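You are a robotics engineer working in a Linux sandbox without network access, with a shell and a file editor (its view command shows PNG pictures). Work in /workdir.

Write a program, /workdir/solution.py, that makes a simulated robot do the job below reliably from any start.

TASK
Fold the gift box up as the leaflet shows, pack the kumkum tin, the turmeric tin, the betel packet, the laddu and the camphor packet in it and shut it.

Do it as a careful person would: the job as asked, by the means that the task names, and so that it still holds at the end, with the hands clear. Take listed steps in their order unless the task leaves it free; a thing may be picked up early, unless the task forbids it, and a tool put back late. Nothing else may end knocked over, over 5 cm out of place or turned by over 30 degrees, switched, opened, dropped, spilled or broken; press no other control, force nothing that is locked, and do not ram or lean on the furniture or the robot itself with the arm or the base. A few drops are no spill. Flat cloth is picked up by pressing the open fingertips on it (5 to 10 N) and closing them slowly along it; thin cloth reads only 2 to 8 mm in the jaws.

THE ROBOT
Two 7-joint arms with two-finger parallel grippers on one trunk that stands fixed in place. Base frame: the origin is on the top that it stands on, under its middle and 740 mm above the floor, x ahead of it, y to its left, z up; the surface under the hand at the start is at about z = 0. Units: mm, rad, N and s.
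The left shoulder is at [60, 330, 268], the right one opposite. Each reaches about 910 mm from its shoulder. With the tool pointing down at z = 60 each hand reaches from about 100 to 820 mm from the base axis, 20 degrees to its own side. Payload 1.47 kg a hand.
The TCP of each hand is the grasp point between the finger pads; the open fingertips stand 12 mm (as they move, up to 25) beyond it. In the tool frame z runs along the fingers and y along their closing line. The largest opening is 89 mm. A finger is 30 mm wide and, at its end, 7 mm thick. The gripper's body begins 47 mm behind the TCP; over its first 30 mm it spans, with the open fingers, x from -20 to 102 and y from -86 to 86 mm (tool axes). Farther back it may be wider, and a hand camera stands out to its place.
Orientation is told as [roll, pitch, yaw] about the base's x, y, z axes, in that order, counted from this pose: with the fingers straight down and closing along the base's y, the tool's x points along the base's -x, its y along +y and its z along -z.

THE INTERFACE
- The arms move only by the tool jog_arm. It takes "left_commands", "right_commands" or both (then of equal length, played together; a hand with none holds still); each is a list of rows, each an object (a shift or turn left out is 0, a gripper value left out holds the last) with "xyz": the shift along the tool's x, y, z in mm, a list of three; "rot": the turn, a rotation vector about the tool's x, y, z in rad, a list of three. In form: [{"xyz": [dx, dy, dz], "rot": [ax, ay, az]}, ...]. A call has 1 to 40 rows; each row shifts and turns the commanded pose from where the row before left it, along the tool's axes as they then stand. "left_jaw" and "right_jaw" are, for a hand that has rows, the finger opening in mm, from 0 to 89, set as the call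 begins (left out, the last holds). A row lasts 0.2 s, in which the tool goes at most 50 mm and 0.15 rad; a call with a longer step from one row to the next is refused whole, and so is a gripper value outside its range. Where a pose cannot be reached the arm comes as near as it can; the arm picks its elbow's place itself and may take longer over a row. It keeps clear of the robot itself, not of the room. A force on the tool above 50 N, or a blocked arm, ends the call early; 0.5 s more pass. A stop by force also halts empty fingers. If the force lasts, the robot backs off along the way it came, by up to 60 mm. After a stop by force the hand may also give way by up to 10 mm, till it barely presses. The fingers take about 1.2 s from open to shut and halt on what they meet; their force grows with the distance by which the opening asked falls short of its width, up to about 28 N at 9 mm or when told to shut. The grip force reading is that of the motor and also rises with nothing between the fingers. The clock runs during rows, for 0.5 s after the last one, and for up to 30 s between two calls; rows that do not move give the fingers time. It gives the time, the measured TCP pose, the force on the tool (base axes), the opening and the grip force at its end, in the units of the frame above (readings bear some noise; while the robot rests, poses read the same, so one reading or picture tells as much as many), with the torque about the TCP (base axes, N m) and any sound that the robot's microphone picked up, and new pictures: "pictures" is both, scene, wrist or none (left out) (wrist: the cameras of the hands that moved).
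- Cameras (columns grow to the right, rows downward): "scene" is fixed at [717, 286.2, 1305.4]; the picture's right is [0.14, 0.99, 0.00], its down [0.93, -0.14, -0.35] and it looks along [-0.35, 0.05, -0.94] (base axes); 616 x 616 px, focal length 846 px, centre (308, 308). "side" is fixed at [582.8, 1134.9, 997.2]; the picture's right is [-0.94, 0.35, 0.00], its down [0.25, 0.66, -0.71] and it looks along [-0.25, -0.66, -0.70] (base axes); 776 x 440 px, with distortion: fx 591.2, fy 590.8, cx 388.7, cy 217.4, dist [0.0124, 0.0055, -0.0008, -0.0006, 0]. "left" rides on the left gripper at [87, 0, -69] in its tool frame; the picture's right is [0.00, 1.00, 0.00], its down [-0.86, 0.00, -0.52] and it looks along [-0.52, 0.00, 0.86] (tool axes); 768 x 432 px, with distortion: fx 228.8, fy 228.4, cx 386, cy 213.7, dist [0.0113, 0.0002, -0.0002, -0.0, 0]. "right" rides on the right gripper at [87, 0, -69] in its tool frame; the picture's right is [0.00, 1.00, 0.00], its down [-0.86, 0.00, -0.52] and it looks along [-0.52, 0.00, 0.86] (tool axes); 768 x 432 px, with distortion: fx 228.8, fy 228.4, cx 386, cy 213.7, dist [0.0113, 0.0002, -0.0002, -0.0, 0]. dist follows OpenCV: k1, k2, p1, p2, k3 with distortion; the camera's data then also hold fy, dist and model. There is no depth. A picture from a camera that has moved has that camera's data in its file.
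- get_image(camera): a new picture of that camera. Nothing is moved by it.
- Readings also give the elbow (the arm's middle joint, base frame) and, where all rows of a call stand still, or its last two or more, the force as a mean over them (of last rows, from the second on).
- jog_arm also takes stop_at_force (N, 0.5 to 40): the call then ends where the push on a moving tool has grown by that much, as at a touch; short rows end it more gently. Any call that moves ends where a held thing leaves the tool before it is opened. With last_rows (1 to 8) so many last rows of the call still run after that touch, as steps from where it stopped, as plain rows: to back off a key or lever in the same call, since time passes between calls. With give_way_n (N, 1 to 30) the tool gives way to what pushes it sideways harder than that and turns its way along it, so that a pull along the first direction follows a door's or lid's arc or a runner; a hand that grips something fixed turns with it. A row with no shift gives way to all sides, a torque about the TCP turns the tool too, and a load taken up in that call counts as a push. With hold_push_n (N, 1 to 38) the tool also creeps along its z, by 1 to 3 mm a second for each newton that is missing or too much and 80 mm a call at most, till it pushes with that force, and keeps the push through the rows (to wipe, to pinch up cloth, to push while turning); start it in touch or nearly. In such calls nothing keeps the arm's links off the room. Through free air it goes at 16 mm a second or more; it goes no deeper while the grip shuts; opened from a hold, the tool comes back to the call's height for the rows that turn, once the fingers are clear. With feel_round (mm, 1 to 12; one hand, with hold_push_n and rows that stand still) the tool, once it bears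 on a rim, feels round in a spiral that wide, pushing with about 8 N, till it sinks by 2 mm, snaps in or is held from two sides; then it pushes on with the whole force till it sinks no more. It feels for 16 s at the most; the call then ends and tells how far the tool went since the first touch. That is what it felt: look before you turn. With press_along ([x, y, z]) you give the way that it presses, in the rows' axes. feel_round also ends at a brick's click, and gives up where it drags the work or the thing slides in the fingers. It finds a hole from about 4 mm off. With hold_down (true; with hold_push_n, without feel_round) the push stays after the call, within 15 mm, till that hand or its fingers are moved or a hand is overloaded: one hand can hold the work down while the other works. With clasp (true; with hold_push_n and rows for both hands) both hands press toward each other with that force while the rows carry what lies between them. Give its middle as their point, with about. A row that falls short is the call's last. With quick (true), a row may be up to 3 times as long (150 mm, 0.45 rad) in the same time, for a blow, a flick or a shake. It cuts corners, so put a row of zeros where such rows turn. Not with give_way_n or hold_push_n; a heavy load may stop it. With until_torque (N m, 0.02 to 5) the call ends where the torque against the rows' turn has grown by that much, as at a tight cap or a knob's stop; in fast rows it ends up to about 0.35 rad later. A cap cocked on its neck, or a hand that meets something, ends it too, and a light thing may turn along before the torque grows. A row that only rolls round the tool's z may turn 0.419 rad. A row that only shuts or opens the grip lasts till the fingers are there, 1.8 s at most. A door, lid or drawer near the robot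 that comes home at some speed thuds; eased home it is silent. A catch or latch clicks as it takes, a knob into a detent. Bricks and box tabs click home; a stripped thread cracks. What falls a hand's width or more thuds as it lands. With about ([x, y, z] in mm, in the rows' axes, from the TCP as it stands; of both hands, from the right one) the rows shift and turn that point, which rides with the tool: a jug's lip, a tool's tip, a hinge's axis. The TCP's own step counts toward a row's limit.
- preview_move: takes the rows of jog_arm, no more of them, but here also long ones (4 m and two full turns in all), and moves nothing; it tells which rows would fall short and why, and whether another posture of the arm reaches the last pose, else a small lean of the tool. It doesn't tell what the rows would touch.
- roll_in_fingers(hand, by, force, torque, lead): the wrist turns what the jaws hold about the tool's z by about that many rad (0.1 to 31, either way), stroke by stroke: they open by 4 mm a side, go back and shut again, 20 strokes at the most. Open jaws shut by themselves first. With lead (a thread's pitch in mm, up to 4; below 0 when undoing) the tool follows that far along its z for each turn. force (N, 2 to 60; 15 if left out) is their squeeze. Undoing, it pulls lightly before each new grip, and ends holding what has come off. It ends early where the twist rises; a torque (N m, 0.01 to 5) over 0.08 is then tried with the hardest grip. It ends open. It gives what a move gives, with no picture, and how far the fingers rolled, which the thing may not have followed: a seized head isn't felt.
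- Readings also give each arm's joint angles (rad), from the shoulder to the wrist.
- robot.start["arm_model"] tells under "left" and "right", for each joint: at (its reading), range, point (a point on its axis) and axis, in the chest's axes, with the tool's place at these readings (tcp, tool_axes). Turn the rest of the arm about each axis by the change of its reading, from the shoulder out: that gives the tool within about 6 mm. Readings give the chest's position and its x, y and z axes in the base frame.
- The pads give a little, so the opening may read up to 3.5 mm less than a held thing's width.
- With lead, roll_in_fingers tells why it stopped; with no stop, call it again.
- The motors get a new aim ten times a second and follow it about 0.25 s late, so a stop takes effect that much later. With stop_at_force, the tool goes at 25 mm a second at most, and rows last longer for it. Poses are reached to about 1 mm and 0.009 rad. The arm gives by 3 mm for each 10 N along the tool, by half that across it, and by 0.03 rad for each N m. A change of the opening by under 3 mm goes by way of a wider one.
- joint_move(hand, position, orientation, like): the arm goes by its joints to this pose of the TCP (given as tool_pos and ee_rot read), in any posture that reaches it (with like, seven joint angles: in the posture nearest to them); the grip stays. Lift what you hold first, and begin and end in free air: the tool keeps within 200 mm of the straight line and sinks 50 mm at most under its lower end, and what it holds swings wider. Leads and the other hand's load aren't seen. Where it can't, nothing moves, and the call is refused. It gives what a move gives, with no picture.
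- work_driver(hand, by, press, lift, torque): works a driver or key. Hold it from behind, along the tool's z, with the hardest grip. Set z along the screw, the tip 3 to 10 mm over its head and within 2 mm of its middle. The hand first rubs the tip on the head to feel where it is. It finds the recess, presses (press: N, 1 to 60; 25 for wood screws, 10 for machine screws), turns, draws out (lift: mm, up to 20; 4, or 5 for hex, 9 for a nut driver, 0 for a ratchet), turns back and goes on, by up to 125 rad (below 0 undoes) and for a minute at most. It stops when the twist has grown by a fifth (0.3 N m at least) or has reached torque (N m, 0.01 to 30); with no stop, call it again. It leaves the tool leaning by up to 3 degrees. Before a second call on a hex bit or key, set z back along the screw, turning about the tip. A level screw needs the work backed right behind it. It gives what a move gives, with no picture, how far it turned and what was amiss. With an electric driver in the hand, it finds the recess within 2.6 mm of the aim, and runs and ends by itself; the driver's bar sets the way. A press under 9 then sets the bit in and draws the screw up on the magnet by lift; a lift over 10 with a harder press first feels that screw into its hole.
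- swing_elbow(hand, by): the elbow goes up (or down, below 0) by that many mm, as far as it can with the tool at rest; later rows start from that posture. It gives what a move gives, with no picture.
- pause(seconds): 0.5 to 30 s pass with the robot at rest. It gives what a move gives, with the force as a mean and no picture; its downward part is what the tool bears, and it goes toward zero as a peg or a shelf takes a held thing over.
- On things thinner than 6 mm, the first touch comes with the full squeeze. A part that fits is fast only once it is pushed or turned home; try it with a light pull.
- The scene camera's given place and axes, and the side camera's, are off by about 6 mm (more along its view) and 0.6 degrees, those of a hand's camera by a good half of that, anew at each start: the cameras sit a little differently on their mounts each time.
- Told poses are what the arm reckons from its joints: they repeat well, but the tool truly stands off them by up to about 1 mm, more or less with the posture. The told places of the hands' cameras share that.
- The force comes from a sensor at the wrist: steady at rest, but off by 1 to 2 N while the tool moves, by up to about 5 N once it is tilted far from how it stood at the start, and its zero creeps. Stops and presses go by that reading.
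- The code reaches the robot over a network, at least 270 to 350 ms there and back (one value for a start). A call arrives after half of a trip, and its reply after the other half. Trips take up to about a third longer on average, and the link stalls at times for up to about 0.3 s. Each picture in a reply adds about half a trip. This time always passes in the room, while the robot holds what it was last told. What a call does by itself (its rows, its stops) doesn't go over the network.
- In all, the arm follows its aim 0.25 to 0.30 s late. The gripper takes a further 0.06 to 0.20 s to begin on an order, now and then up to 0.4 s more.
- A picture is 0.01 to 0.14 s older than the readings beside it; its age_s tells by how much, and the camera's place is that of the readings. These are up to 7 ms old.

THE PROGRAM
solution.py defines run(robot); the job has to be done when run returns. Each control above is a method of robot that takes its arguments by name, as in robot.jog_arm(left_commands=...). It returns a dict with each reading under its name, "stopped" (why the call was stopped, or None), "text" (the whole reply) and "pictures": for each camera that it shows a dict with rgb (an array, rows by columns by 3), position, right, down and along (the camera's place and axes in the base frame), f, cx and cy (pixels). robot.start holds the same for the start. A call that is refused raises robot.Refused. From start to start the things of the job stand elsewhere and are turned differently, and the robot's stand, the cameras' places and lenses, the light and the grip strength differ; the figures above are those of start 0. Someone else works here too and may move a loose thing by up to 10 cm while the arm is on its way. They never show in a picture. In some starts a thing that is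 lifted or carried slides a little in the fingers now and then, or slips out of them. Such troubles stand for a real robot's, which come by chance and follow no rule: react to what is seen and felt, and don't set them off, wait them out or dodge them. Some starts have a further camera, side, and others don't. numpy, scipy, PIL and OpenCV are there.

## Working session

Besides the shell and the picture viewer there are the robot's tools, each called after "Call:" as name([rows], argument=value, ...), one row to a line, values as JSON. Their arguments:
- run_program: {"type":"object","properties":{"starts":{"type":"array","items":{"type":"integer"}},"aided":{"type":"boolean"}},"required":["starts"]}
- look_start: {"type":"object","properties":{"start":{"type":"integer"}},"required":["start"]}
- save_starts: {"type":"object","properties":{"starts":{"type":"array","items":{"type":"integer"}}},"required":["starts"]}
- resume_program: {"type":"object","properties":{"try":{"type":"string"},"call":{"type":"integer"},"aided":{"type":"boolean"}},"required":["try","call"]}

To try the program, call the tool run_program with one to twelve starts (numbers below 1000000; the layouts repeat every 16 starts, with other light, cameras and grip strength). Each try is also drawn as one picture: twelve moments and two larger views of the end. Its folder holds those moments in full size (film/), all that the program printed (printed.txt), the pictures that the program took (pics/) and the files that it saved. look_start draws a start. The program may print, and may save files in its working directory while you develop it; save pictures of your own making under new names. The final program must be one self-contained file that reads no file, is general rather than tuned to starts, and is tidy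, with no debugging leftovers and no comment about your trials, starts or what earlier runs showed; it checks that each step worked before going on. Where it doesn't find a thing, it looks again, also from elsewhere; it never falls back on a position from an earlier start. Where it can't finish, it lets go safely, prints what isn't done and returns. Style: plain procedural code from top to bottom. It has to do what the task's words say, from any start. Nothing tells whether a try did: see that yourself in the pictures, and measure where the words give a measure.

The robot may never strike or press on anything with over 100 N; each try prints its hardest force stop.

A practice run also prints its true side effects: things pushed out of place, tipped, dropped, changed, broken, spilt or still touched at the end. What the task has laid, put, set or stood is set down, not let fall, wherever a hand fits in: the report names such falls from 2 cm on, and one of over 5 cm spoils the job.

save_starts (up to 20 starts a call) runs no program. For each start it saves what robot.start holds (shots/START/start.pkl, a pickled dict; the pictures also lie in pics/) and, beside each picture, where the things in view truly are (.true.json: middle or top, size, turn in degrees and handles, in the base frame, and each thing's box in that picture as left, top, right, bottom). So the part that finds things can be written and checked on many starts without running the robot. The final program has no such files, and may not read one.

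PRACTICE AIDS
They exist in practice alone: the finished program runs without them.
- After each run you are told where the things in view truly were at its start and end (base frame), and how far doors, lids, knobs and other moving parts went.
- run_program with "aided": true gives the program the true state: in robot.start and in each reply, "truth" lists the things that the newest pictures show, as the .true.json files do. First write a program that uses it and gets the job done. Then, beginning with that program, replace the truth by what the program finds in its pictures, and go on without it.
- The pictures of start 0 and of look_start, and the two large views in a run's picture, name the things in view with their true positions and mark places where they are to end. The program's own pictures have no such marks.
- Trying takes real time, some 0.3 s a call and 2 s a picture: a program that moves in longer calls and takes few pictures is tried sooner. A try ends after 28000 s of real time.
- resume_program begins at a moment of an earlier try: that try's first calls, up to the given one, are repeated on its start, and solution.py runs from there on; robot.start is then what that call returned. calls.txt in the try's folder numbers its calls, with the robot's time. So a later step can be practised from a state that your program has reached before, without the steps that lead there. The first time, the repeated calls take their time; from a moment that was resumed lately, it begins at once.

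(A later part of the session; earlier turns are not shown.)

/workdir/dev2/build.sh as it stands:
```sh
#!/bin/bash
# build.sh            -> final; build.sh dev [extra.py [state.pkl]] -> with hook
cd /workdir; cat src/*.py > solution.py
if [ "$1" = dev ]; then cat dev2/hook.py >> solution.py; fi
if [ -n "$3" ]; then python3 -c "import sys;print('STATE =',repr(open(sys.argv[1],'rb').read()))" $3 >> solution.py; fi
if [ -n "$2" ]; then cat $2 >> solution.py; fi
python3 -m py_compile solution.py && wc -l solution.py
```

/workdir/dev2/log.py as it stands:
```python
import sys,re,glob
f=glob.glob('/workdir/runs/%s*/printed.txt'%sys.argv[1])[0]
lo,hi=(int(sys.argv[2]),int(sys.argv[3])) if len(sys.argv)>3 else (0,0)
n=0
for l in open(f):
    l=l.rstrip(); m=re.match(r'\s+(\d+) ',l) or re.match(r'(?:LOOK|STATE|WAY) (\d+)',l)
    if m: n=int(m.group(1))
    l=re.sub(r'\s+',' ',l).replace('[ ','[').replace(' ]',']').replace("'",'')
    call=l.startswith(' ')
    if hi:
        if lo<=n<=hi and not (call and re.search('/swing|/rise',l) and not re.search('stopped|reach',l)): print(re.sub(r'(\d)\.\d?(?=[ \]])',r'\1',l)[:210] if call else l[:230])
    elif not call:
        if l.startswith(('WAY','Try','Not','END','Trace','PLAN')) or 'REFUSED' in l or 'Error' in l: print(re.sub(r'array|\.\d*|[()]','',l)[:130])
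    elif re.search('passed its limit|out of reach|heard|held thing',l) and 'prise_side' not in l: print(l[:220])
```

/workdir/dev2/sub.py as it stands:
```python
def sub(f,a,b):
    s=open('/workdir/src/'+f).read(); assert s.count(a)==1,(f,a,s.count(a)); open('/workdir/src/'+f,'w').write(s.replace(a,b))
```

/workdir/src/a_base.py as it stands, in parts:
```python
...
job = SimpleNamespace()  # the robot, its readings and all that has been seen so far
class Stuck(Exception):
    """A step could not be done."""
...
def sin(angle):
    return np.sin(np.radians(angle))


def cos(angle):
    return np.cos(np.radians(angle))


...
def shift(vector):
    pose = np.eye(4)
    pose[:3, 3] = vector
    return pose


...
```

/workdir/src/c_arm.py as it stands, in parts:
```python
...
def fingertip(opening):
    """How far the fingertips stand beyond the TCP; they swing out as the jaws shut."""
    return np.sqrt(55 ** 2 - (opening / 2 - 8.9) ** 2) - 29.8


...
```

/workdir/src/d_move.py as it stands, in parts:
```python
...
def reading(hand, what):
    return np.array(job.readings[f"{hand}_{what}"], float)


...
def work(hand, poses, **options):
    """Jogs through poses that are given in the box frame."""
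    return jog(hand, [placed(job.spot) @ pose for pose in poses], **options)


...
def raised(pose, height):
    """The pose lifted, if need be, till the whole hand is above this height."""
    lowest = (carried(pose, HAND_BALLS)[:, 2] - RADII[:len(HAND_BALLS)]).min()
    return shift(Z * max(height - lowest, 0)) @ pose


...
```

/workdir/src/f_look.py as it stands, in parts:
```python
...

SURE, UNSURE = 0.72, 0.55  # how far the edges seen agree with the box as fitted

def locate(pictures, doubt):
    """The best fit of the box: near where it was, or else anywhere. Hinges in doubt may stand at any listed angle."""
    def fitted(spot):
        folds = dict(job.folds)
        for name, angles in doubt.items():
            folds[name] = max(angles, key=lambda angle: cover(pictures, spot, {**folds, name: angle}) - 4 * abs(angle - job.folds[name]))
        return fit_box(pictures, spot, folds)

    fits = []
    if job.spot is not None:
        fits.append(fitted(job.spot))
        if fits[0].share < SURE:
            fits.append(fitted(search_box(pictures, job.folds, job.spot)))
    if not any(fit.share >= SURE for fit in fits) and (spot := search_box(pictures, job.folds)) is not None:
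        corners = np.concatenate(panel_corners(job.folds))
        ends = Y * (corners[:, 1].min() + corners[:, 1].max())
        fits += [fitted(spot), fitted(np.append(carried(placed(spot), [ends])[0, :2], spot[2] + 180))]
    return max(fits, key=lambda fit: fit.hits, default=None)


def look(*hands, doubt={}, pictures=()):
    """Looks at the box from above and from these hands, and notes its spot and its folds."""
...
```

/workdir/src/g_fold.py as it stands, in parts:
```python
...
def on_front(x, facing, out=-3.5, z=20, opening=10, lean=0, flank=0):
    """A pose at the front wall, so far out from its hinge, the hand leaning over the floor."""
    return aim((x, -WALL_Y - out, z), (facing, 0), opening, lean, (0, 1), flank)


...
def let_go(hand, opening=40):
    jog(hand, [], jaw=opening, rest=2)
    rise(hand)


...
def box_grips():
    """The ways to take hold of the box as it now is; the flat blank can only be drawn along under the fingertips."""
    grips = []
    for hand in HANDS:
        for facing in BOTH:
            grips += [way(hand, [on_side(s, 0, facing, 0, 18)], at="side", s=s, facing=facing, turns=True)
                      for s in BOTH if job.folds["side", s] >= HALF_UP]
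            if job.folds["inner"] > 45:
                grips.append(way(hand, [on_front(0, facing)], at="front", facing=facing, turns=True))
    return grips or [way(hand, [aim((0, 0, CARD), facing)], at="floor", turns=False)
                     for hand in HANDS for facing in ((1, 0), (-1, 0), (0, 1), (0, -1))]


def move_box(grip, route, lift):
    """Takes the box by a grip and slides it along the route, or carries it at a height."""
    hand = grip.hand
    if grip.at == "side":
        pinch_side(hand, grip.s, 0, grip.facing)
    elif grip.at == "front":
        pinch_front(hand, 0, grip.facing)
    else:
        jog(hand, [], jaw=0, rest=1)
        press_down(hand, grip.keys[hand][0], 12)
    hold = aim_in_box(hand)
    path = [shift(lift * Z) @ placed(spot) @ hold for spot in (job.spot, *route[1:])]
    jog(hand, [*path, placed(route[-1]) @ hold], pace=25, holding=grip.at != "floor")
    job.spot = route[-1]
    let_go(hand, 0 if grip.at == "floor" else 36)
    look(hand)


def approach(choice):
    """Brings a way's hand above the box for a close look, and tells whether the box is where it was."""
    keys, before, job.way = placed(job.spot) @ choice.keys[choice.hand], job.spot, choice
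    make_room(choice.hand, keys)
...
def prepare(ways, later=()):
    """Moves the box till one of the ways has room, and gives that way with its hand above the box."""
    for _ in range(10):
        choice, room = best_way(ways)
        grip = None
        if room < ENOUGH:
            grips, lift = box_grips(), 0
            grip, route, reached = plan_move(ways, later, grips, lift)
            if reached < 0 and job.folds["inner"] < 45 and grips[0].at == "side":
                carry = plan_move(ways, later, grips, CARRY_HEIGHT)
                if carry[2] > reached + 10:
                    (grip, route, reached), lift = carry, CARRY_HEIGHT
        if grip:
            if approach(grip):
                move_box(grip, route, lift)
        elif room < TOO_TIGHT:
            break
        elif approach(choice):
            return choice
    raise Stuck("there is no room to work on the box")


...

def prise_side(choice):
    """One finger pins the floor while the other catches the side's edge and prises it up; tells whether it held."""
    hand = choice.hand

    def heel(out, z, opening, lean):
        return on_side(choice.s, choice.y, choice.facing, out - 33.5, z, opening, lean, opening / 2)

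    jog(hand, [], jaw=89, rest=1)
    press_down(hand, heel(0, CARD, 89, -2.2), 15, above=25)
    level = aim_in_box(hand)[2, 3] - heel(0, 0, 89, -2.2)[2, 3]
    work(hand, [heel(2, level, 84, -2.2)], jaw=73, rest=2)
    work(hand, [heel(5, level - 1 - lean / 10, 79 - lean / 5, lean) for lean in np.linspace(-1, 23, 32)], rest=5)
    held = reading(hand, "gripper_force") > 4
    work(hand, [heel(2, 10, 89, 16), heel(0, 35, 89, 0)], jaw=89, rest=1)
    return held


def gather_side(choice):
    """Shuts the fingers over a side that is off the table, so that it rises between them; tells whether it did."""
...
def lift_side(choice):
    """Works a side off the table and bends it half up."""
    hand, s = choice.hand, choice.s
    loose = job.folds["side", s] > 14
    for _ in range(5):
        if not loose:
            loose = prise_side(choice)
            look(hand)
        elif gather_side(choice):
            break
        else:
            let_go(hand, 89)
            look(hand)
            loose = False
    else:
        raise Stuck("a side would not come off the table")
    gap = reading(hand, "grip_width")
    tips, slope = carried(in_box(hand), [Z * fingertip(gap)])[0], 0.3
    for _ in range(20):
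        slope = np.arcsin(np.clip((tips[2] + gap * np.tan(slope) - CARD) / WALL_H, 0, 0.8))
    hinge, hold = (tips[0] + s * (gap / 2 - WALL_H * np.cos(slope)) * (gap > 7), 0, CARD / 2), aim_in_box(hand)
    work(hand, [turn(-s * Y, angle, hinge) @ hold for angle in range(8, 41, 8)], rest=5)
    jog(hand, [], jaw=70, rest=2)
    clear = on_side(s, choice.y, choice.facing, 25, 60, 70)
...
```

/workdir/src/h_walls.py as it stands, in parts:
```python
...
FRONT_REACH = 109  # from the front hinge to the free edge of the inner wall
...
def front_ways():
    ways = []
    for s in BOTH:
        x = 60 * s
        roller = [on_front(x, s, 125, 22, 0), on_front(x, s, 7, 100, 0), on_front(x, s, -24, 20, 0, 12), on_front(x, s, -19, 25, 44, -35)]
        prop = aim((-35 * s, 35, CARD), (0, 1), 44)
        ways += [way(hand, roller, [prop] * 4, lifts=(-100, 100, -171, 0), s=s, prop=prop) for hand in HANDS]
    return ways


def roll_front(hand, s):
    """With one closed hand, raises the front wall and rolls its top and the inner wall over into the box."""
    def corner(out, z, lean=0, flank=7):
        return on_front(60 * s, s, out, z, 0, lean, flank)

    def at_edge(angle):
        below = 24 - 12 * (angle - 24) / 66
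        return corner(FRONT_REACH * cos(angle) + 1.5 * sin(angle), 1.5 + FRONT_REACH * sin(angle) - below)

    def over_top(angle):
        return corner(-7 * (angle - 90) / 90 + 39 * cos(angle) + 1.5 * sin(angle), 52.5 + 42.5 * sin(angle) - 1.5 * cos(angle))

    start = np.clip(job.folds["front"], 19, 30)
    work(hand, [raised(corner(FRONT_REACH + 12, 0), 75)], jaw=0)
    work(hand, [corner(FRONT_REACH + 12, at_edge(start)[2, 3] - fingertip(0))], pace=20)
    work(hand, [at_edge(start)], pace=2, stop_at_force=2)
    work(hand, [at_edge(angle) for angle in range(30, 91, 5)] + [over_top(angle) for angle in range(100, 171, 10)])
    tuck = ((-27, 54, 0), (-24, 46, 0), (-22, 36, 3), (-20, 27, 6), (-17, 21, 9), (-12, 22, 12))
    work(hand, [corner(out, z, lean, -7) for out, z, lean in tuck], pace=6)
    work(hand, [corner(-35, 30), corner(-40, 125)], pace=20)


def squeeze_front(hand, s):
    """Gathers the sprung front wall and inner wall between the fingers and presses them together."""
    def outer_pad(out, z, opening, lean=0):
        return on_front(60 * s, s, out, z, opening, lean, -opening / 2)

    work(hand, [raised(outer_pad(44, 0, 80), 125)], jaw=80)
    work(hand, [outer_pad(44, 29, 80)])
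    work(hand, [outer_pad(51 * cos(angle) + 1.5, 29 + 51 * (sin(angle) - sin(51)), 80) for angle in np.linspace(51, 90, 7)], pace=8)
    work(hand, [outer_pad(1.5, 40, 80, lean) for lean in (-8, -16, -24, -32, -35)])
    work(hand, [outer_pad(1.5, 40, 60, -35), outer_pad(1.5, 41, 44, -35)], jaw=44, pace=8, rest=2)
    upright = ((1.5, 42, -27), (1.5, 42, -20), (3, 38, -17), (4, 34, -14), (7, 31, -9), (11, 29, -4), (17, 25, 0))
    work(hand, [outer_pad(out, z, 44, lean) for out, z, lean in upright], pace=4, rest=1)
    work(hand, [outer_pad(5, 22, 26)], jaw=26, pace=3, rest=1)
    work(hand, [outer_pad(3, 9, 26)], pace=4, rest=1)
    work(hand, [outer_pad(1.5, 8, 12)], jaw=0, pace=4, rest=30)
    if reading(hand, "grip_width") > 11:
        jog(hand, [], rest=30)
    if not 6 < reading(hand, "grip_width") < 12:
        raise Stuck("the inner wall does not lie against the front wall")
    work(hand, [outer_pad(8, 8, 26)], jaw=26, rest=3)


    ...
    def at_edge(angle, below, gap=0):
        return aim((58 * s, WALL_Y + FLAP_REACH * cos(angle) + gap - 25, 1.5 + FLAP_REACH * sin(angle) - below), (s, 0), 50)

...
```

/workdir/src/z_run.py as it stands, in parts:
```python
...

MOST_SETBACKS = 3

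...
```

```bash
cd /workdir; cat > /tmp/p1.py <<'E'
exec(open('/workdir/dev2/sub.py').read())
sub('g_fold.py','''def prise_side(choice):
    """One finger pins the floor while the other catches the side's edge and prises it up; tells whether it held."""''','''def prise_side(choice, jaw):
    """One finger pins the floor while the other catches the side's edge and prises it up a little."""''')
sub('g_fold.py','''    work(hand, [heel(5, level - 1 - lean / 10, 79 - lean / 5, lean) for lean in np.linspace(-1, 23, 32)], rest=5)
    held = reading(hand, "gripper_force") > 4
    work(hand, [heel(2, 10, 89, 16), heel(0, 35, 89, 0)], jaw=89, rest=1)
    return held
''','''    work(hand, [heel(5, level - 1 - lean / 10, 79 - lean / 5, lean) for lean in np.linspace(-1, 10, 15)])
    work(hand, [heel(5 + (73 - jaw) * part, level - 2 - 1.3 * part, 77 + (jaw - 75) * part, 10 + 12 * part)
                for part in np.linspace(0, 1, 15)], jaw=jaw, rest=5)
    work(hand, [heel(2, 10, 89, 16), heel(0, 35, 89, 0)], jaw=89, rest=1)
    job.folds["side", choice.s] = max(job.folds["side", choice.s] + 3, 6)
    look(hand)
''')
sub('g_fold.py','''    loose = job.folds["side", s] > 14
    for _ in range(5):
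        if not loose:
            loose = prise_side(choice)
            look(hand)
        elif gather_side(choice):
            break
        else:
            let_go(hand, 89)
            look(hand)
            loose = False
    else:
''','''    for _ in range(3):
        for jaw in (70, 67, 64):
            if job.folds["side", s] < 17:
                prise_side(choice, jaw)
        if gather_side(choice):
            break
        let_go(hand, 89)
        look(hand)
        job.folds["side", s] = min(job.folds["side", s], 10)
    else:
''')
sub('f_look.py','''        if fits[0].share < SURE:
            fits.append''','''        if fits[0].share < CERTAIN:
            fits.append''')
sub('f_look.py','SURE, UNSURE = 0.72, 0.55','CERTAIN, SURE, UNSURE = 0.85, 0.72, 0.55')
sub('h_walls.py','''    start = np.clip(job.folds["front"], 19, 30)
    work(hand, [raised(corner(FRONT_REACH + 12, 0), 75)], jaw=0)
    work(hand, [corner(FRONT_REACH + 12, at_edge(start)[2, 3] - fingertip(0))], pace=20)
    work(hand, [at_edge(start)], pace=2, stop_at_force=2)
    work(hand, [at_edge(angle) for angle in range(30, 91, 5)] + [over_top(angle) for angle in range(100, 171, 10)])
''','''    start = np.clip(job.folds["front"], 19, 60)
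    outside = shift(-20 * Y) @ at_edge(start)
    work(hand, [raised(outside, 110)], jaw=0)
    work(hand, [outside], pace=20)
    work(hand, [at_edge(start)], pace=2, stop_at_force=2)
    work(hand, [at_edge(angle) for angle in np.linspace(start + 5, 90, 13)] + [over_top(angle) for angle in range(100, 171, 10)])
''')
sub('h_walls.py','''    work(hand, [corner(-35, 30), corner(-40, 125)], pace=20)
''','''    work(hand, [corner(-35, 30), corner(-40, 125)], pace=20)
    job.folds.update(front=49, top=50, inner=30)
''')
sub('h_walls.py','''    work(hand, [outer_pad(51 * cos(angle) + 1.5, 29 + 51 * (sin(angle) - sin(51)), 80) for angle in np.linspace(51, 90, 7)], pace=8)
    work(hand, [outer_pad(1.5, 40, 80, lean) for lean in (-8, -16, -24, -32, -35)])
    work(hand, [outer_pad(1.5, 40, 60, -35), outer_pad(1.5, 41, 44, -35)], jaw=44, pace=8, rest=2)
    upright = ((1.5, 42, -27), (1.5, 42, -20), (3, 38, -17), (4, 34, -14), (7, 31, -9), (11, 29, -4), (17, 25, 0))
''','''    work(hand, [outer_pad(51 * cos(angle) + 1.5, 29 + 51 * (sin(angle) - sin(51)), 80) for angle in np.linspace(51, 90, 7)], pace=8)
    work(hand, [outer_pad(0, 41, 80, lean) for lean in range(-7, -43, -7)], rest=1)
    for opening in (62, 44):
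        work(hand, [outer_pad(0, 42, opening, -42)], jaw=opening, rest=1)
    if reading(hand, "grip_width") > 50:
        raise Stuck("the inner wall is not bent far enough")
    upright = ((0, 42, -34), (1, 42, -27), (1.5, 42, -20), (3, 38, -17), (4, 34, -14), (7, 31, -9), (11, 29, -4), (17, 25, 0))
''')
sub('h_walls.py','''    look(hand)
    roll_front(hand, s)
    squeeze_front(hand, s)
''','''    look(hand)
    if job.folds["top"] + job.folds["inner"] < 60:
        roll_front(hand, s)
        look(hand)
    squeeze_front(hand, s)
''')
sub('h_walls.py','on_front(x, s, -19, 25, 44, -35)]','on_front(x, s, -16, 56, 44, -42)]')
sub('g_fold.py','''            if job.folds["inner"] > 45:''','''            if "front" in job.done:''')
sub('g_fold.py','''job.folds["inner"] < 45 and''','''"front" not in job.done and''')
sub('z_run.py','MOST_SETBACKS = 3','MOST_SETBACKS = 4')
E
python3 /tmp/p1.py; dev2/build.sh dev
```

```text
1574 solution.py
```

Call:
run_program(starts=[9,2,6], aided=true)

```text
start 9: the program ran to its end; ended at 889 s after 455 calls; force stops 0; side effects: none; picture: runs/090_start9/film.png
truly, at the start (base frame, mm): gift box middle [259.0, -12.0, 2.0], turned 70.0 degrees; kumkum tin middle [186.0, -224.0, 19.0], turned -106.0 degrees; gift box inside top [257.0, -11.0, 3.0], turned 70.0 degrees; turmeric tin middle [186.0, -307.0, 19.0], turned -102.0 degrees; betel packet middle [342.0, -236.0, 19.0], turned -94.0 degrees; laddu middle [262.0, -272.0, 24.0], turned -98.0 degrees; camphor packet middle [337.0, -323.0, 19.0], turned -90.0 degrees; gift box inner wall middle [397.0, -62.0, 2.0], turned to -0.0 degrees (shut 90.0, open 0.0); gift box wall top middle [370.0, -52.0, 2.0], turned to -0.0 degrees (shut 90.0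, open 0.0); gift box front wall middle [343.0, -43.0, 2.0], turned to -0.0 degrees (shut 90.0, open 0.0); gift box right front ear middle [387.0, 77.0, 2.0], turned to -0.0 degrees (shut 90.0, open 0.0); gift box left front ear middle [300.0, -162.0, 2.0], turned to -0.0 degrees (shut 90.0, open 0.0); gift box right side middle [302.0, 108.0, 2.0], turned to 0.0 degrees (shut 90.0, open 0.0); gift box left side middle [215.0, -131.0, 2.0], turned to 0.0 degrees (shut 90.0, open 0.0); purple felt board middle [262.0, -272.0, 5.0], turned -96.0 degrees; gift box back wall middle [174.0, 19.0, 2.0], turned to -0.0 degrees (shut 90.0, open 0.0)
truly, at the end (base frame, mm): gift box middle [304.0, 66.0, 2.0], turned -58.0 degrees; kumkum tin middle [187.0, -230.0, 19.0], turned -107.0 degrees; gift box inside top [305.0, 67.0, 3.0], turned -58.0 degrees; turmeric tin middle [184.0, -312.0, 19.0], turned -103.0 degrees; betel packet middle [341.0, -246.0, 19.0], turned -95.0 degrees; laddu middle [261.0, -280.0, 24.0], turned -99.0 degrees; camphor packet middle [335.0, -333.0, 19.0], turned -91.0 degrees; gift box wall top middle [252.0, 34.0, 52.0], turned to 93.8 degrees (shut 90.0, open 0.0); gift box inner wall middle [255.0, 36.0, 27.0], turned to 85.4 degrees (shut 90.0, open 0.0); gift box front wall middle [249.0, 32.0, 27.0], turned to 89.5 degrees (shut 90.0, open 0.0); gift box right front ear middle [291.0, -27.0, 27.0], turned to 89.6 degrees (shut 90.0, open 0.0); gift box left front ear middle [214.0, 95.0, 27.0], turned to 89.6 degrees (shut 90.0, open 0.0); gift box right side middle [358.0, -20.0, 27.0], turned to 89.7 degrees (shut 90.0, open 0.0); gift box left side middle [250.0, 152.0, 27.0], turned to 89.7 degrees (shut 90.0, open 0.0); gift box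 left back ear middle [318.0, 162.0, 28.0], turned to 84.9 degrees (shut 90.0, open 0.0); gift box right back ear middle [398.0, 39.0, 28.0], turned to 82.2 degrees (shut 90.0, open 0.0)
truly, parts that move: gift box inner wall turns from 90 (shut) to 0 (open) degrees: -0 at the start, -0 to 109.5 on the way, 85.4 at the end; gift box wall top turns from 90 (shut) to 0 (open) degrees: -0 at the start, -0 to 97.3 on the way, 93.8 at the end; gift box front wall turns from 90 (shut) to 0 (open) degrees: -0 at the start, -0 to 91.1 on the way, 89.5 at the end; gift box right front ear turns from 90 (shut) to 0 (open) degrees: -0 at the start, -19.4 to 149.3 on the way, 89.6 at the end; gift box left front ear turns from 90 (shut) to 0 (open) degrees: -0 at the start, -19.1 to 148.5 on the way, 89.6 at the end; gift box right side turns from 90 (shut) to 0 (open) degrees: 0 at the start, 0 to 144.9 on the way, 89.7 at the end; gift box left side turns from 90 (shut) to 0 (open) degrees: 0 at the start, 0 to 144.7 on the way, 89.7 at the end; gift box back wall turns from 90 (shut) to 0 (open) degrees: -0 at the start, -1.9 to 1 on the way, 0.2 at the end
.   0.2 -0.5] share 0.96 hits 238 cpu 0.4 fr=87/89 to=90/92 in=90/87 s+=92/90 e++=84/82 e+-=84/90 s-=92/90 e-+=87/85 e--=84/90
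  432 842s r fold_front/squeeze_front tip [ 59.8 -67.5 133. ] F [ 0.3  0.4 -0.4] w 79.6 g 0.0 
  433 844s r fold_front/squeeze_front tip [ 58.9 -67.3  29. ] F [ 0.5  0.5 -0.4] w 79.6 g 0.0 
  434 846s r fold_front/squeeze_front tip [ 58.8 -26.2  39.5] F [ 0.6 -2.4  0.5] w 80.0 g 1.4 
  435 850s r fold_front/squeeze_front tip [ 59.4 -34.7  68.1] F [ 1.7 -1.2  0. ] w 80.0 g 0.8 
  436 851s r fold_front/squeeze_front tip [ 59.4 -41.4  62.9] F [ 0.4 -0.3 -0.6] w 61.9 g 0.6 
  437 852s r fold_front/squeeze_front tip [ 59.3 -47.6  56.9] F [-0.1 -1.1 -0.2] w 44.1 g 0.7 
  438 856s r fold_front/squeeze_front tip [ 59.6 -58.7  25.4] F [ 0.7  0.4 -0.3] w 44.1 g 0.0 
  439 858s r fold_front/squeeze_front tip [ 59.2 -55.7  22.3] F [ 0.6 -0.  -0.4] w 26.0 g 0.1 
  440 860s r fold_front/squeeze_front tip [ 59.1 -53.7   8.8] F [ 0.1  0.1 -0.4] w 26.0 g 0.0 
  441 867s r fold_front/squeeze_front tip [ 59.3 -59.9   8. ] F [-0.5 -1.9 -0.3] w 9.1 g 27.6 
  442 870s r fold_front/squeeze_front tip [ 58.9 -58.2   7.9] F [ 0.1  0.1 -0.3] w 26.4 g 0.1 
  443 871s r fold_front/rise tip [ 59.7 -58.4 111.7] F [ 0.2  0.2 -0.7] w 26.4 g 0.0 
  444 872s l fold_front/rise tip [-32.   35.1  29.4] F [1.7 0.9 2.7] w 42.8 g 0.8 stopped in row 3 (left hand): the held thing left the tool; 
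  445 874s l fold_front/rise tip [-38.1  32.9 110.6] F [-0.4  0.3 -0.1] w 44.1 g 0.0 
  446 875s l travel/rise tip [-37.9  32.6 112.9] F [-0.   0.1 -0.1] w 44.1 g 0.0 
  447 877s l travel/swing tip [-221.8  143.1  306.8] F [-0.2  0.7  0.3] w 44.1 g 0.1 
  448 879s r fold_front/click_front tip [ -1.  -58.2  74.4] F [ 0.6  0.6 -0.3] w 0.0 g 20.5 
  449 880s r fold_front/click_front tip [ -0.3 -57.4  61.7] F [ 0.5  0.2 -0.2] w 0.0 g 20.4 
  450 882s r click_front/touch_down tip [ -0.4 -57.4  54.2] F [ 0.3 -0.3  0. ] w 0.0 g 20.6 stopped in row 9 (right hand): the force on the tool changed
  451 884s r fold_front/click_front tip [ -0.5 -57.2  53.9] F [ 2.1 -1.2  6.7] w 0.0 g 21.0 
  452 885s r fold_front/click_front tip [ -0.7 -56.5  53.4] F [ 1.8 -3.7 14.7] w 0.0 g 21.0 
  453 887s r fold_front/click_front tip [ -0.7 -56.4  53.1] F [ 2.7 -5.7 20. ] w 0.0 g 20.3 
  454 888s r fold_front/click_front tip [ -0.5 -56.   53. ] F [ 4.8 -7.9 28. ] w 0.0 g 20.5 
  455 889s r click_front/rise tip [ -0.1 -58.6 112.1] F [ 0.8 -0.   0.1] w 0.0 g 20.0 
Not done: the tabs did not click.
END 455 889s

start 2: the program crashed; ended at 29 s after 13 calls; force stops 0; side effects: none; picture: runs/090_start2/film.png
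truly, at the start (base frame, mm): gift box middle [147.0, -74.0, 2.0], turned -82.0 degrees; kumkum tin middle [243.0, 262.0, 19.0], turned 7.0 degrees; gift box inside top [149.0, -74.0, 3.0], turned -82.0 degrees; turmeric tin middle [319.0, 294.0, 19.0], turned 11.0 degrees; betel packet middle [195.0, 411.0, 19.0], turned 19.0 degrees; laddu middle [258.0, 351.0, 24.0], turned 15.0 degrees; camphor packet middle [277.0, 440.0, 19.0], turned 23.0 degrees; gift box leaflet middle [545.0, 6.0, 133.0], turned -89.0 degrees; gift box lid flap middle [399.0, -40.0, 2.0], turned to 0.0 degrees (shut 90.0, open 0.0); gift box left lid wing middle [308.0, 64.0, 2.0], turned to 0.0 degrees (shut 90.0, open 0.0); gift box lid middle [320.0, -51.0, 2.0], turned to -0.0 degrees (shut 90.0, open 0.0); gift box left back ear middle [219.0, 64.0, 2.0], turned to 0.0 degrees (shut 90.0, open 0.0); gift box back wall middle [236.0, -62.0, 2.0], turned to -0.0 degrees (shut 90.0, open 0.0); gift box right lid wing middle [338.0, -165.0, 2.0], turned to 0.0 degrees (shut 90.0, open 0.0); gift box left side middle [131.0, 52.0, 2.0], turned to 0.0 degrees (shut 90.0, open 0.0); gift box right back ear middle [253.0, -188.0, 2.0], turned to 0.0 degrees (shut 90.0, open 0.0)
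truly, at the end (base frame, mm): gift box middle [-4.0, -98.0, 2.0], turned -107.0 degrees; kumkum tin middle [243.0, 262.0, 19.0], turned 7.0 degrees; gift box inside top [-3.0, -98.0, 3.0], turned -107.0 degrees; turmeric tin middle [319.0, 294.0, 19.0], turned 11.0 degrees; betel packet middle [195.0, 411.0, 19.0], turned 19.0 degrees; laddu middle [258.0, 351.0, 24.0], turned 15.0 degrees; camphor packet middle [277.0, 440.0, 19.0], turned 23.0 degrees; gift box lid middle [163.0, -148.0, 2.0], turned to -0.0 degrees (shut 90.0, open 0.0); gift box lid flap middle [239.0, -170.0, 2.0], turned to 0.0 degrees (shut 90.0, open 0.0); gift box right lid wing middle [132.0, -259.0, 2.0], turned to 0.1 degrees (shut 90.0, open 0.0); gift box back wall middle [82.0, -123.0, 2.0], turned to -0.0 degrees (shut 90.0, open 0.0); gift box left lid wing middle [198.0, -37.0, 2.0], turned to 0.0 degrees (shut 90.0, open 0.0); gift box right back ear middle [45.0, -245.0, 2.0], turned to 0.0 degrees (shut 90.0, open 0.0); gift box left back ear middle [117.0, -2.0, 2.0], turned to 0.1 degrees (shut 90.0, open 0.0); gift box leaflet middle [374.0, -417.0, 133.0], turned -80.0 degrees; gift box right side middle [-41.0, -220.0, 2.0], turned to 0.1 degrees (shut 90.0, open 0.0)
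truly, parts that move: gift box lid flap turns from 90 (shut) to 0 (open) degrees: 0 at the start, 0 to 0 on the way, 0 at the end; gift box left lid wing turns from 90 (shut) to 0 (open) degrees: 0 at the start, 0 to 0 on the way, 0 at the end; gift box lid turns from 90 (shut) to 0 (open) degrees: -0 at the start, -0 to -0 on the way, -0 at the end; gift box left back ear turns from 90 (shut) to 0 (open) degrees: 0 at the start, 0 to 0.1 on the way, 0.1 at the end; gift box back wall turns from 90 (shut) to 0 (open) degrees: -0 at the start, -0 to -0 on the way, -0 at the end; gift box right lid wing turns from 90 (shut) to 0 (open) degrees: 0 at the start, 0 to 0.1 on the way, 0.1 at the end; gift box left side turns from 90 (shut) to 0 (open) degrees: 0 at the start, 0 to 0 on the way, 0 at the end; gift box right back ear turns from 90 (shut) to 0 (open) degrees: 0 at the start, 0 to 0 on the way, 0 at the end
LOOK 0 ['s', 'l', 'r'] [148.  -72.2 277.2] err [-1.6  1.2 -0.8] share 0.95 hits 175 cpu 2.0 
ROOM [544.1   6.6 271. ] 269.0 [261.7 352.4  16. ] [148.  -72.2 277.2]
STATE 0 0s lift_side
PLAN lift 0 room -0 cpu 1.3 None
  1 7s r travel/swing tip [286.4 207.  317.7] F [0.  0.1 0.3] w 88.8 g 0.1 
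  2 10s l travel/swing tip [-607.7  359.5  245. ] F [-0.2  0.   0.2] w 88.8 g 0.0 
  3 12s l travel/swing tip [-178.9  389.8  183.3] F [ 0.2 -0.2  0.1] w 88.8 g 0.1 
  4 15s l travel/swing tip [113.1  25.4 121.6] F [ 0.2 -0.3  0.3] w 88.8 g 0.1 
  6 19s l try_camera/swing tip [113.7  24.7 121.4] F [-0.3  0.3  0.4] w 88.8 g 0.0 
  8 23s l try_camera/swing tip [113.2  25.4 121.5] F [ 0.1 -0.   0. ] w 88.8 g 0.1 
  10 27s l try_camera/swing tip [113.3  24.8 121.3] F [-0.  -0.1  0.1] w 88.8 g 0.1 
LOOK 11 ['l', 'l', 'l', 's'] [ -4.1 -97.4 253.2] err [-0.6 -0.3  0.2] share 0.96 hits 321 cpu 1.0 
LOOK 13 ['s', 'l'] [ -4.  -97.5 253.2] err [-0.5 -0.1  0.2] share 0.93 hits 149 cpu 0.3 
END 13 27s
Traceback (most recent call last):
  File "solution.py", line 1570, in run
    try: (main if "main" in globals() else _run)(Spy(robot))
         ~~~~~~~~~~~~~~~~~~~~~~~~~~~~~~~~~~~~~~~^^^^^^^^^^^^
  File "solution.py", line 1496, in run
    do_steps()
    ~~~~~~~~^^
  File "solution.py", line 1478, in do_steps
    action(prepare(ways, later))
           ~~~~~~~^^^^^^^^^^^^^
  File "solution.py", line 1564, in prepare
    c = _prepare(ways, later)
  File "solution.py", line 991, in prepare
    grip, route, reached = plan_move(ways, later, grips, lift)
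                           ~~~~~~~~~^^^^^^^^^^^^^^^^^^^^^^^^^^
  File "solution.py", line 1558, in plan_move
    t0 = time.process_time(); g, route, room = _plan_move(ways, later, grips, lift)
                                               ~~~~~~~~~~^^^^^^^^^^^^^^^^^^^^^^^^^^
  File "solution.py", line 773, in plan_move
    spots, cells, off_board, gap, posts = open_cells(lift)
                                          ~~~~~~~~~~^^^^^^
  File "solution.py", line 759, in open_cells
    cells, spots = [values[support >= min(-10, *support[~cells.any(1)] - 1)] for values in (cells, spots)]
                                      ~~~^^^^^^^^^^^^^^^^^^^^^^^^^^^^^^^^^^
TypeError: 'int' object is not iterable

start 6: the program ran to its end; ended at 558 s after 294 calls; force stops 0; side effects: none; picture: runs/090_start6/film.png
truly, at the start (base frame, mm): gift box middle [587.0, 462.0, 2.0], turned -127.0 degrees; kumkum tin middle [439.0, 122.0, 19.0], turned 19.0 degrees; gift box inside top [588.0, 461.0, 3.0], turned -127.0 degrees; turmeric tin middle [507.0, 169.0, 19.0], turned 23.0 degrees; betel packet middle [360.0, 256.0, 19.0], turned 31.0 degrees; laddu middle [435.0, 211.0, 24.0], turned 27.0 degrees; camphor packet middle [434.0, 302.0, 19.0], turned 35.0 degrees; gift box right front ear middle [439.0, 415.0, 2.0], turned to -0.0 degrees (shut 90.0, open 0.0); gift box inner wall middle [470.0, 551.0, 2.0], turned to -0.0 degrees (shut 90.0, open 0.0); gift box wall top middle [492.0, 534.0, 2.0], turned to -0.0 degrees (shut 90.0, open 0.0); gift box front wall middle [515.0, 516.0, 2.0], turned to -0.0 degrees (shut 90.0, open 0.0); gift box right side middle [510.0, 361.0, 2.0], turned to 0.0 degrees (shut 90.0, open 0.0); gift box left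 front ear middle [592.0, 618.0, 2.0], turned to -0.0 degrees (shut 90.0, open 0.0); gift box leaflet middle [459.0, 803.0, 133.0], turned 36.0 degrees; purple felt board middle [435.0, 211.0, 5.0], turned 29.0 degrees; gift box right back ear middle [582.0, 307.0, 2.0], turned to 0.0 degrees (shut 90.0, open 0.0)
truly, at the end (base frame, mm): gift box middle [619.0, 475.0, 2.0], turned -107.0 degrees; kumkum tin middle [439.0, 122.0, 19.0], turned 19.0 degrees; gift box inside top [621.0, 475.0, 3.0], turned -107.0 degrees; turmeric tin middle [507.0, 169.0, 19.0], turned 23.0 degrees; betel packet middle [360.0, 256.0, 19.0], turned 31.0 degrees; laddu middle [435.0, 211.0, 24.0], turned 27.0 degrees; camphor packet middle [434.0, 302.0, 19.0], turned 35.0 degrees; gift box right side middle [587.0, 369.0, 25.0], turned to 66.6 degrees (shut 90.0, open 0.0); gift box right front ear middle [533.0, 413.0, 36.0], turned to 82.8 degrees (shut 90.0, open 0.0); gift box right back ear middle [655.0, 375.0, 36.0], turned to 84.1 degrees (shut 90.0, open 0.0); gift box front wall middle [533.0, 502.0, 2.0], turned to 0.0 degrees (shut 90.0, open 0.0); gift box back wall middle [705.0, 449.0, 2.0], turned to -0.0 degrees (shut 90.0, open 0.0); gift box wall top middle [506.0, 510.0, 2.0], turned to 0.1 degrees (shut 90.0, open 0.0); gift box left front ear middle [578.0, 566.0, 29.0], turned to 79.8 degrees (shut 90.0, open 0.0); gift box inner wall middle [478.0, 518.0, 2.0], turned to 0.0 degrees (shut 90.0, open 0.0); gift box right lid wing middle [755.0, 313.0, 2.0], turned to 0.6 degrees (shut 90.0, open 0.0)
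truly, parts that move: gift box right front ear turns from 90 (shut) to 0 (open) degrees: -0 at the start, -1.8 to 148.1 on the way, 82.8 at the end; gift box inner wall turns from 90 (shut) to 0 (open) degrees: -0 at the start, -0 to -0 on the way, 0 at the end; gift box wall top turns from 90 (shut) to 0 (open) degrees: -0 at the start, -0 to 0.1 on the way, 0.1 at the end; gift box front wall turns from 90 (shut) to 0 (open) degrees: -0 at the start, -0 to 0.5 on the way, 0 at the end; gift box right side turns from 90 (shut) to 0 (open) degrees: 0 at the start, 0 to 127.4 on the way, 66.6 at the end; gift box left front ear turns from 90 (shut) to 0 (open) degrees: -0 at the start, -22.4 to 146.4 on the way, 79.8 at the end; gift box right back ear turns from 90 (shut) to 0 (open) degrees: 0 at the start, -2.7 to 149.2 on the way, 84.1 at the end; gift box left side turns from 90 (shut) to 0 (open) degrees: 0 at the start, 0 to 144.6 on the way, 86 at the end
hare 0.85 hits 229 cpu 0.8 s+=70 e++=88/84 e+-=88/83 s-=90/86 e-+=1/-9 e--=86/80
  267 512s l travel/swing tip [101.4   0.  120.8] F [-0.1 -0.4 -0.3] w 35.9 g 0.1 
LOOK 269 ['s', 'l'] [ 608.8  466.3 -106.2] err [ 0.7 -0.  -0.2] share 0.91 hits 184 cpu 0.2 s+=71/66 e++=88/84 e+-=89/83 s-=87 e--=83/80
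WAY 269 room 37 {'hand': 'left', 'dislike': 12, 's': 1, 'facing': 1}
  270 514s l crease_side/pinch_side tip [112.2   0.2  76.3] F [0.1 0.2 0.3] w 46.8 g 0.0 
  271 516s l crease_side/pinch_side tip [111.8   0.2  16.1] F [-0.1 -0.   0.3] w 46.8 g 0.1 
  272 518s l pinch_side/pinch tip [101.1  -0.2  17.9] F [-0.1 -0.4 -0.2] w 2.7 g 24.6 
  273 526s l do_steps/crease_side tip [88.   6.6 27. ] F [ 5.5 -4.2 31. ] w 32.4 g 27.0 
  274 528s l do_steps/crease_side tip [99.2  3.8 24.8] F [-1.6  1.1  7.8] w 2.7 g 25.4 
  275 530s l crease_side/let_go tip [99.3  3.6 25.5] F [-0.2  0.1 -0.3] w 40.2 g 0.1 
  276 532s l let_go/rise tip [101.3   0.9 113.9] F [ 0.3 -0.  -0.2] w 40.2 g 0.1 
LOOK 278 ['s', 'l'] [ 614.1  470.6 -106.9] err [0.3 0.2 0.1] share 0.94 hits 173 cpu 0.5 s+=72/67 e++=88/84 e+-=89/83 s-=85 e--=83/80
Trying again, as a side does not stand up.
LOOK 281 ['s', 'l', 'r'] [ 614.4  471.  -107. ] err [-0.1  0.4  0. ] share 0.95 hits 278 cpu 0.5 s+=71/67 e++=88/84 e+-=89/83 s-=86 e--=83/80
STATE 281 532s crease_side
  282 536s l travel/rise tip [107.2  -1.5 120.4] F [-0.2  0.1 -0.1] w 40.2 g 0.0 
  283 537s l travel/swing tip [101.6  -0.2 120.6] F [-0.1 -0.2 -0.3] w 40.2 g 0.1 
LOOK 285 ['s', 'l'] [ 614.4  470.7 -106.9] err [0.1 0.5 0.1] share 0.91 hits 178 cpu 0.4 s+=71/67 e++=88/84 e+-=89/83 s-=86 e--=83/80
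WAY 285 room 17 {'hand': 'left', 'dislike': 24, 's': 1, 'facing': 1}
  286 540s l crease_side/pinch_side tip [112.1  -0.5  75.5] F [ 0.1 -0.4 -0.4] w 46.8 g 0.1 
  287 541s l crease_side/pinch_side tip [111.7   0.1  16.8] F [0.  0.3 0.1] w 46.8 g 0.0 
  288 543s l pinch_side/pinch tip [101.5   0.1  18.3] F [-0.1 -0.1  0.2] w 2.7 g 24.3 
  289 551s l do_steps/crease_side tip [89.   5.3 26.3] F [ 7.1 -5.4 31.1] w 33.9 g 26.9 
  290 553s l do_steps/crease_side tip [99.1  3.  24.6] F [-2.   0.2  9.4] w 2.7 g 25.4 
  291 556s l crease_side/let_go tip [99.4  2.8 25.3] F [-0.3 -0.5 -0.4] w 40.2 g 0.1 
  292 557s l let_go/rise tip [100.7   0.1 113.4] F [-0.1 -0.3 -0.5] w 40.2 g 0.0 
LOOK 294 ['s', 'l'] [ 619.2  475.1 -107.2] err [-0.1  0.2 -0.2] share 0.94 hits 176 cpu 0.4 s+=72/67 e++=88/84 e+-=90/83 s-=85 e--=84/80
Not done: a side does not stand up.
END 294 557s
```

View /workdir/runs/090_start2/film.png

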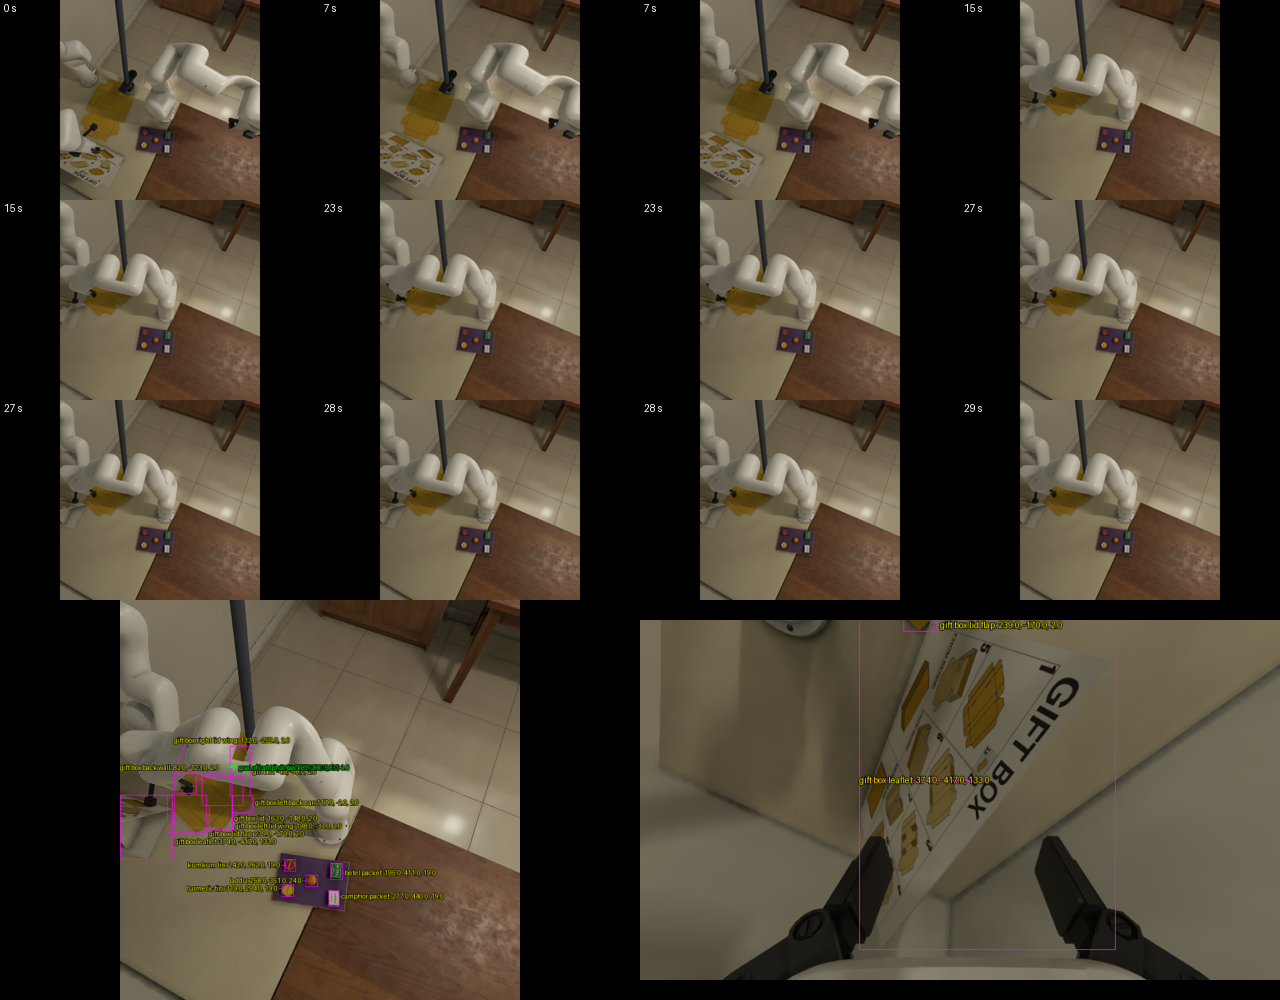

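```bash
cd /workdir; python3 dev2/log.py 090_start9; python3 dev2/log.py 090_start6;  grep -h LOOK runs/090_start[69]/printed.txt | cut -c1-170 | awk 'NR<16 || 0' ; grep -E "^LOOK" runs/090_start9/printed.txt | cut -c1-140 | head -14
```

```text
WAY 17 room 88 {hand: left, dislike: 0, s: 1, y: 0, facing: -1}
WAY 64 room 61 {hand: left, dislike: 0, s: 1, facing: -1}
WAY 78 room 17 {hand: left, dislike: 0, s: -1, y: 0, facing: -1}
WAY 129 room 33 {hand: left, dislike: 0, s: -1, facing: -1}
WAY 141 room 112 {hand: left, dislike: 0, s: 1, t: -1, facing: -1}
WAY 153 room 50 {hand: left, dislike: 0, s: -1, t: -1, facing: 1}
WAY 174 room 33 {hand: right, dislike: 0, s: 1, t: 1, facing: -1}
PLAN lift 0 room 41 cpu 2 right, side, -1, -1, 6, [249, 6, 76], [324, 6, 61]
WAY 197 room 31 {hand: right, dislike: 0, s: -1, t: 1, facing: 1}
PLAN lift 0 room 44 cpu 1 right, side, 1, -1, 12, [324, -7, 56], [309, 37, -25]
WAY 220 room 39 {hand: right, dislike: 0, s: 1}
WAY 232 room 26 {hand: right, dislike: 0, s: 1}
 257 517s r fold_front/squeeze_front tip [60.1 -55.1 23.5] F [-0.4 0. 0.5] w 27.2 g 1.3 stopped in row 3 (right hand): the held thing left the tool;
 268 548s r click_front/touch_down tip [0.6 -57.3 55.] F [0.4 -0.1 -0.2] w 0.0 g 22.3 stopped in row 9 (right hand): the force on the tool changed heard: click, click
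Trying again, as the tabs did not click
WAY 280 room 15 {hand: right, dislike: 12, s: 1}
 302 606s l fold_front/rise tip [-34.5 35.5 29.6] F [-0.8 0. -0.5] w 43.1 g 0.1 stopped in row 3 (left hand): the held thing left the tool;
Trying again, as the tabs did not click
PLAN lift 0 room 37 cpu 2 right, side, -1, 1, 11, [312, 34 , -28], [327, -11 , -103]
WAY 330 room 36 {hand: left, dislike: 0, s: -1}
 353 701s r fold_front/rise tip [34.6 35.6 29.9] F [0.2 0.5 0.1] w 43.1 g 0.0 stopped in row 3 (right hand): the held thing left the tool;
Trying again, as the tabs did not click
WAY 370 room 22 {hand: left, dislike: 12, s: -1}
 393 773s r fold_front/rise tip [34.6 34.9 28.3] F [1.2 0.3 0.1] w 43.1 g 0.1 stopped in row 3 (right hand): the held thing left the tool;
Trying again, as the tabs did not click
PLAN lift 0 room 24 cpu 2 right, side, -1, -1, 8, [332, -8 , -103], [302, 67 , -58]
WAY 421 room 23 {hand: right, dislike: 24, s: 1}
 444 872s l fold_front/rise tip [-32. 35.1 29.4] F [1.7 0.9 2.7] w 42.8 g 0.8 stopped in row 3 (left hand): the held thing left the tool;
Not done: the tabs did not click
END 455 889s
WAY 10 room 38 {hand: left, dislike: 0, s: -1, y: 0, facing: 1}
WAY 61 room 70 {hand: left, dislike: 0, s: -1, facing: 1}
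WAY 74 room 17 {hand: left, dislike: 0, s: 1, y: 0, facing: 1}
WAY 122 room 50 {hand: left, dislike: 0, s: 1, t: 1, facing: 1}
WAY 135 room 33 {hand: left, dislike: 0, s: 1, facing: 1}
WAY 148 room 60 {hand: left, dislike: 0, s: -1, facing: 1}
WAY 160 room 33 {hand: left, dislike: 0, s: 1, facing: 1}
WAY 173 room 113 {hand: left, dislike: 0, s: -1, t: -1, facing: 1}
WAY 185 room 38 {hand: left, dislike: 0, s: 1, facing: 1}
Trying again, as a side does not stand up
WAY 201 room 42 {hand: left, dislike: 0, s: 1, facing: -1}
Trying again, as a side does not stand up
WAY 217 room 24 {hand: left, dislike: 12, s: 1, facing: -1}
Trying again, as a side does not stand up
WAY 233 room 16 {hand: left, dislike: 12, s: 1, facing: 1}
WAY 246 room 50 {hand: left, dislike: 0, s: 1, t: -1, facing: -1}
PLAN lift 0 room 37 cpu 2 left, side, -1, -1, 3, [624, 466, -120], [609, 466, -105]
WAY 269 room 37 {hand: left, dislike: 12, s: 1, facing: 1}
Trying again, as a side does not stand up
WAY 285 room 17 {hand: left, dislike: 24, s: 1, facing: 1}
Not done: a side does not stand up
END 294 557s
LOOK 0 ['s', 'l', 'r'] [589.2 464.4 232.7] err [-3.3  0.3 -0.3] share 0.97 hits 356 cpu 2.2 
LOOK 8 ['l', 'l', 'l', 's'] [587.2 461.9 232.7] err [-0.1  0.2 -0.3] share 0.93 hits 323 cpu 0.4 
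LOOK 10 ['s', 'l'] [587.5 462.1 232.7] err [-0.4  0.3 -0.3] share 0.94 hits 153 cpu 0.4 
LOOK 22 ['s', 'l'] [587.9 462.7 232.6] err [ 0.2  0.1 -0.4] share 0.84 hits 145 cpu 0.8 s-=9/6
LOOK 34 ['s', 'l'] [580.1 454.2 232.7] err [-0.2 -0.1 -0.3] share 0.86 hits 148 cpu 0.2 s-=15/11
LOOK 45 ['s', 'l'] [575.7 448.1 232.7] err [-0.5  0.5 -0.3] share 0.88 hits 151 cpu 0.2 s-=19/15
LOOK 57 ['s', 'l'] [586.9 458.9 233.9] err [ 0.1 -0.1 -0.1] share 0.94 hits 171 cpu 0.8 s-=62/60
LOOK 61 ['s', 'l'] [587.  458.9 234. ] err [0.1 0.1 0. ] share 0.95 hits 175 cpu 0.3 s-=62/60
LOOK 70 ['s', 'l'] [584.8 459.8 233.9] err [-0.3  0.8 -0.1] share 0.93 hits 167 cpu 0.5 s-=86/84 e-+=0/-6 e--=0/-6
LOOK 74 ['s', 'l'] [585.6 460.  234. ] err [-1.   1.3 -0. ] share 0.93 hits 224 cpu 0.2 s-=89/84 e-+=0/-6 e--=0/-6
LOOK 85 ['s', 'l'] [581.5 457.8 234.1] err [-0.1  0.5  0.1] share 0.91 hits 213 cpu 0.2 s+=3/8 s-=88
LOOK 96 ['s', 'l'] [587.8 465.4 233.8] err [-0.8  0.4 -0.2] share 0.89 hits 202 cpu 0.3 s+=3/14 s-=89
LOOK 106 ['s', 'l'] [592.6 469.1 233.7] err [-0.4  0.4 -0.3] share 0.87 hits 201 cpu 0.3 s+=5/17 s-=89
LOOK 119 ['s', 'l'] [581.7 450.  232.6] err [ 2.3  0.2 -0.4] share 0.91 hits 143 cpu 0.9 s+=73/66 s-=79/83
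LOOK 122 ['s', 'l'] [582.5 451.4 232.9] err [ 0.8 -0.  -0.1] share 0.88 hits 186 cpu 0.3 s+=71/66 s-=82 e-+=0/-6
LOOK 0 ['s', 'l', 'r'] [260.5 -12.1  69.9] err [ 0.4 -1.4 -0.1] share 0.90 hits 170 cpu 2.3 
LOOK 7 ['s', 'l', 'r', 'l', 'r', 's'] [259.1  -9.3  69.9] err [ 2.6  0.9 -0.1] share 0.96 hits 386 cpu 4.0 
LOOK 15 ['l', 'l', 'l', 's'] [257.7 -12.5  69.7] err [-1.   1.  -0.3] share 0.97 hits 321 cpu 0.4 
LOOK 17 ['s', 'l'] [258.1 -12.6  69.6] err [-0.9  0.7 -0.4] share 0.93 hits 162 cpu 0.3 
LOOK 28 ['s', 'l'] [256.7 -12.5  69.9] err [-1.   1.1 -0.1] share 0.80 hits 120 cpu 0.5 s+=5/5
LOOK 39 ['s', 'l'] [253.2 -22.4  70.2] err [-1.   1.5 -0.8] share 0.82 hits 119 cpu 0.8 s+=9/12
LOOK 49 ['s', 'l'] [251.9 -29.7  71.3] err [-1.   0.8 -0.7] share 0.81 hits 119 cpu 0.5 s+=13/15
LOOK 61 ['s', 'l'] [254.4 -12.1  69.8] err [ 0.9 -0.1 -0.2] share 0.94 hits 178 cpu 0.8 s+=71/67
LOOK 64 ['s', 'l'] [254.3 -12.   69.8] err [ 1.   0.1 -0.2] share 0.95 hits 178 cpu 0.3 s+=71/67
LOOK 73 ['s', 'l'] [254.2 -10.1  69.9] err [ 1.8  0.4 -0.1] share 0.85 hits 171 cpu 0.3 s+=90/84 e++=0/-7 e+-=0/-7
LOOK 78 ['s', 'l'] [253.8 -11.1  69.4] err [ 0.8  0.4 -0.6] share 0.87 hits 137 cpu 0.3 s+=90/84 e++=0/-7 e+-=0/-7
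LOOK 89 ['s', 'l'] [253.9 -13.1  68.8] err [ 0.8  0.5 -0.2] share 0.77 hits 107 cpu 0.5 s+=89 s-=4/6
LOOK 101 ['s', 'l'] [255.1  -8.   68.8] err [ 0.6  1.2 -0.2] share 0.78 hits 107 cpu 0.6 s+=89 s-=8/12
LOOK 113 ['s', 'l'] [258.2  -3.3  68.5] err [ 0.7  0.  -0.5] share 0.80 hits 106 cpu 0.5 s+=88 s-=11/14
```

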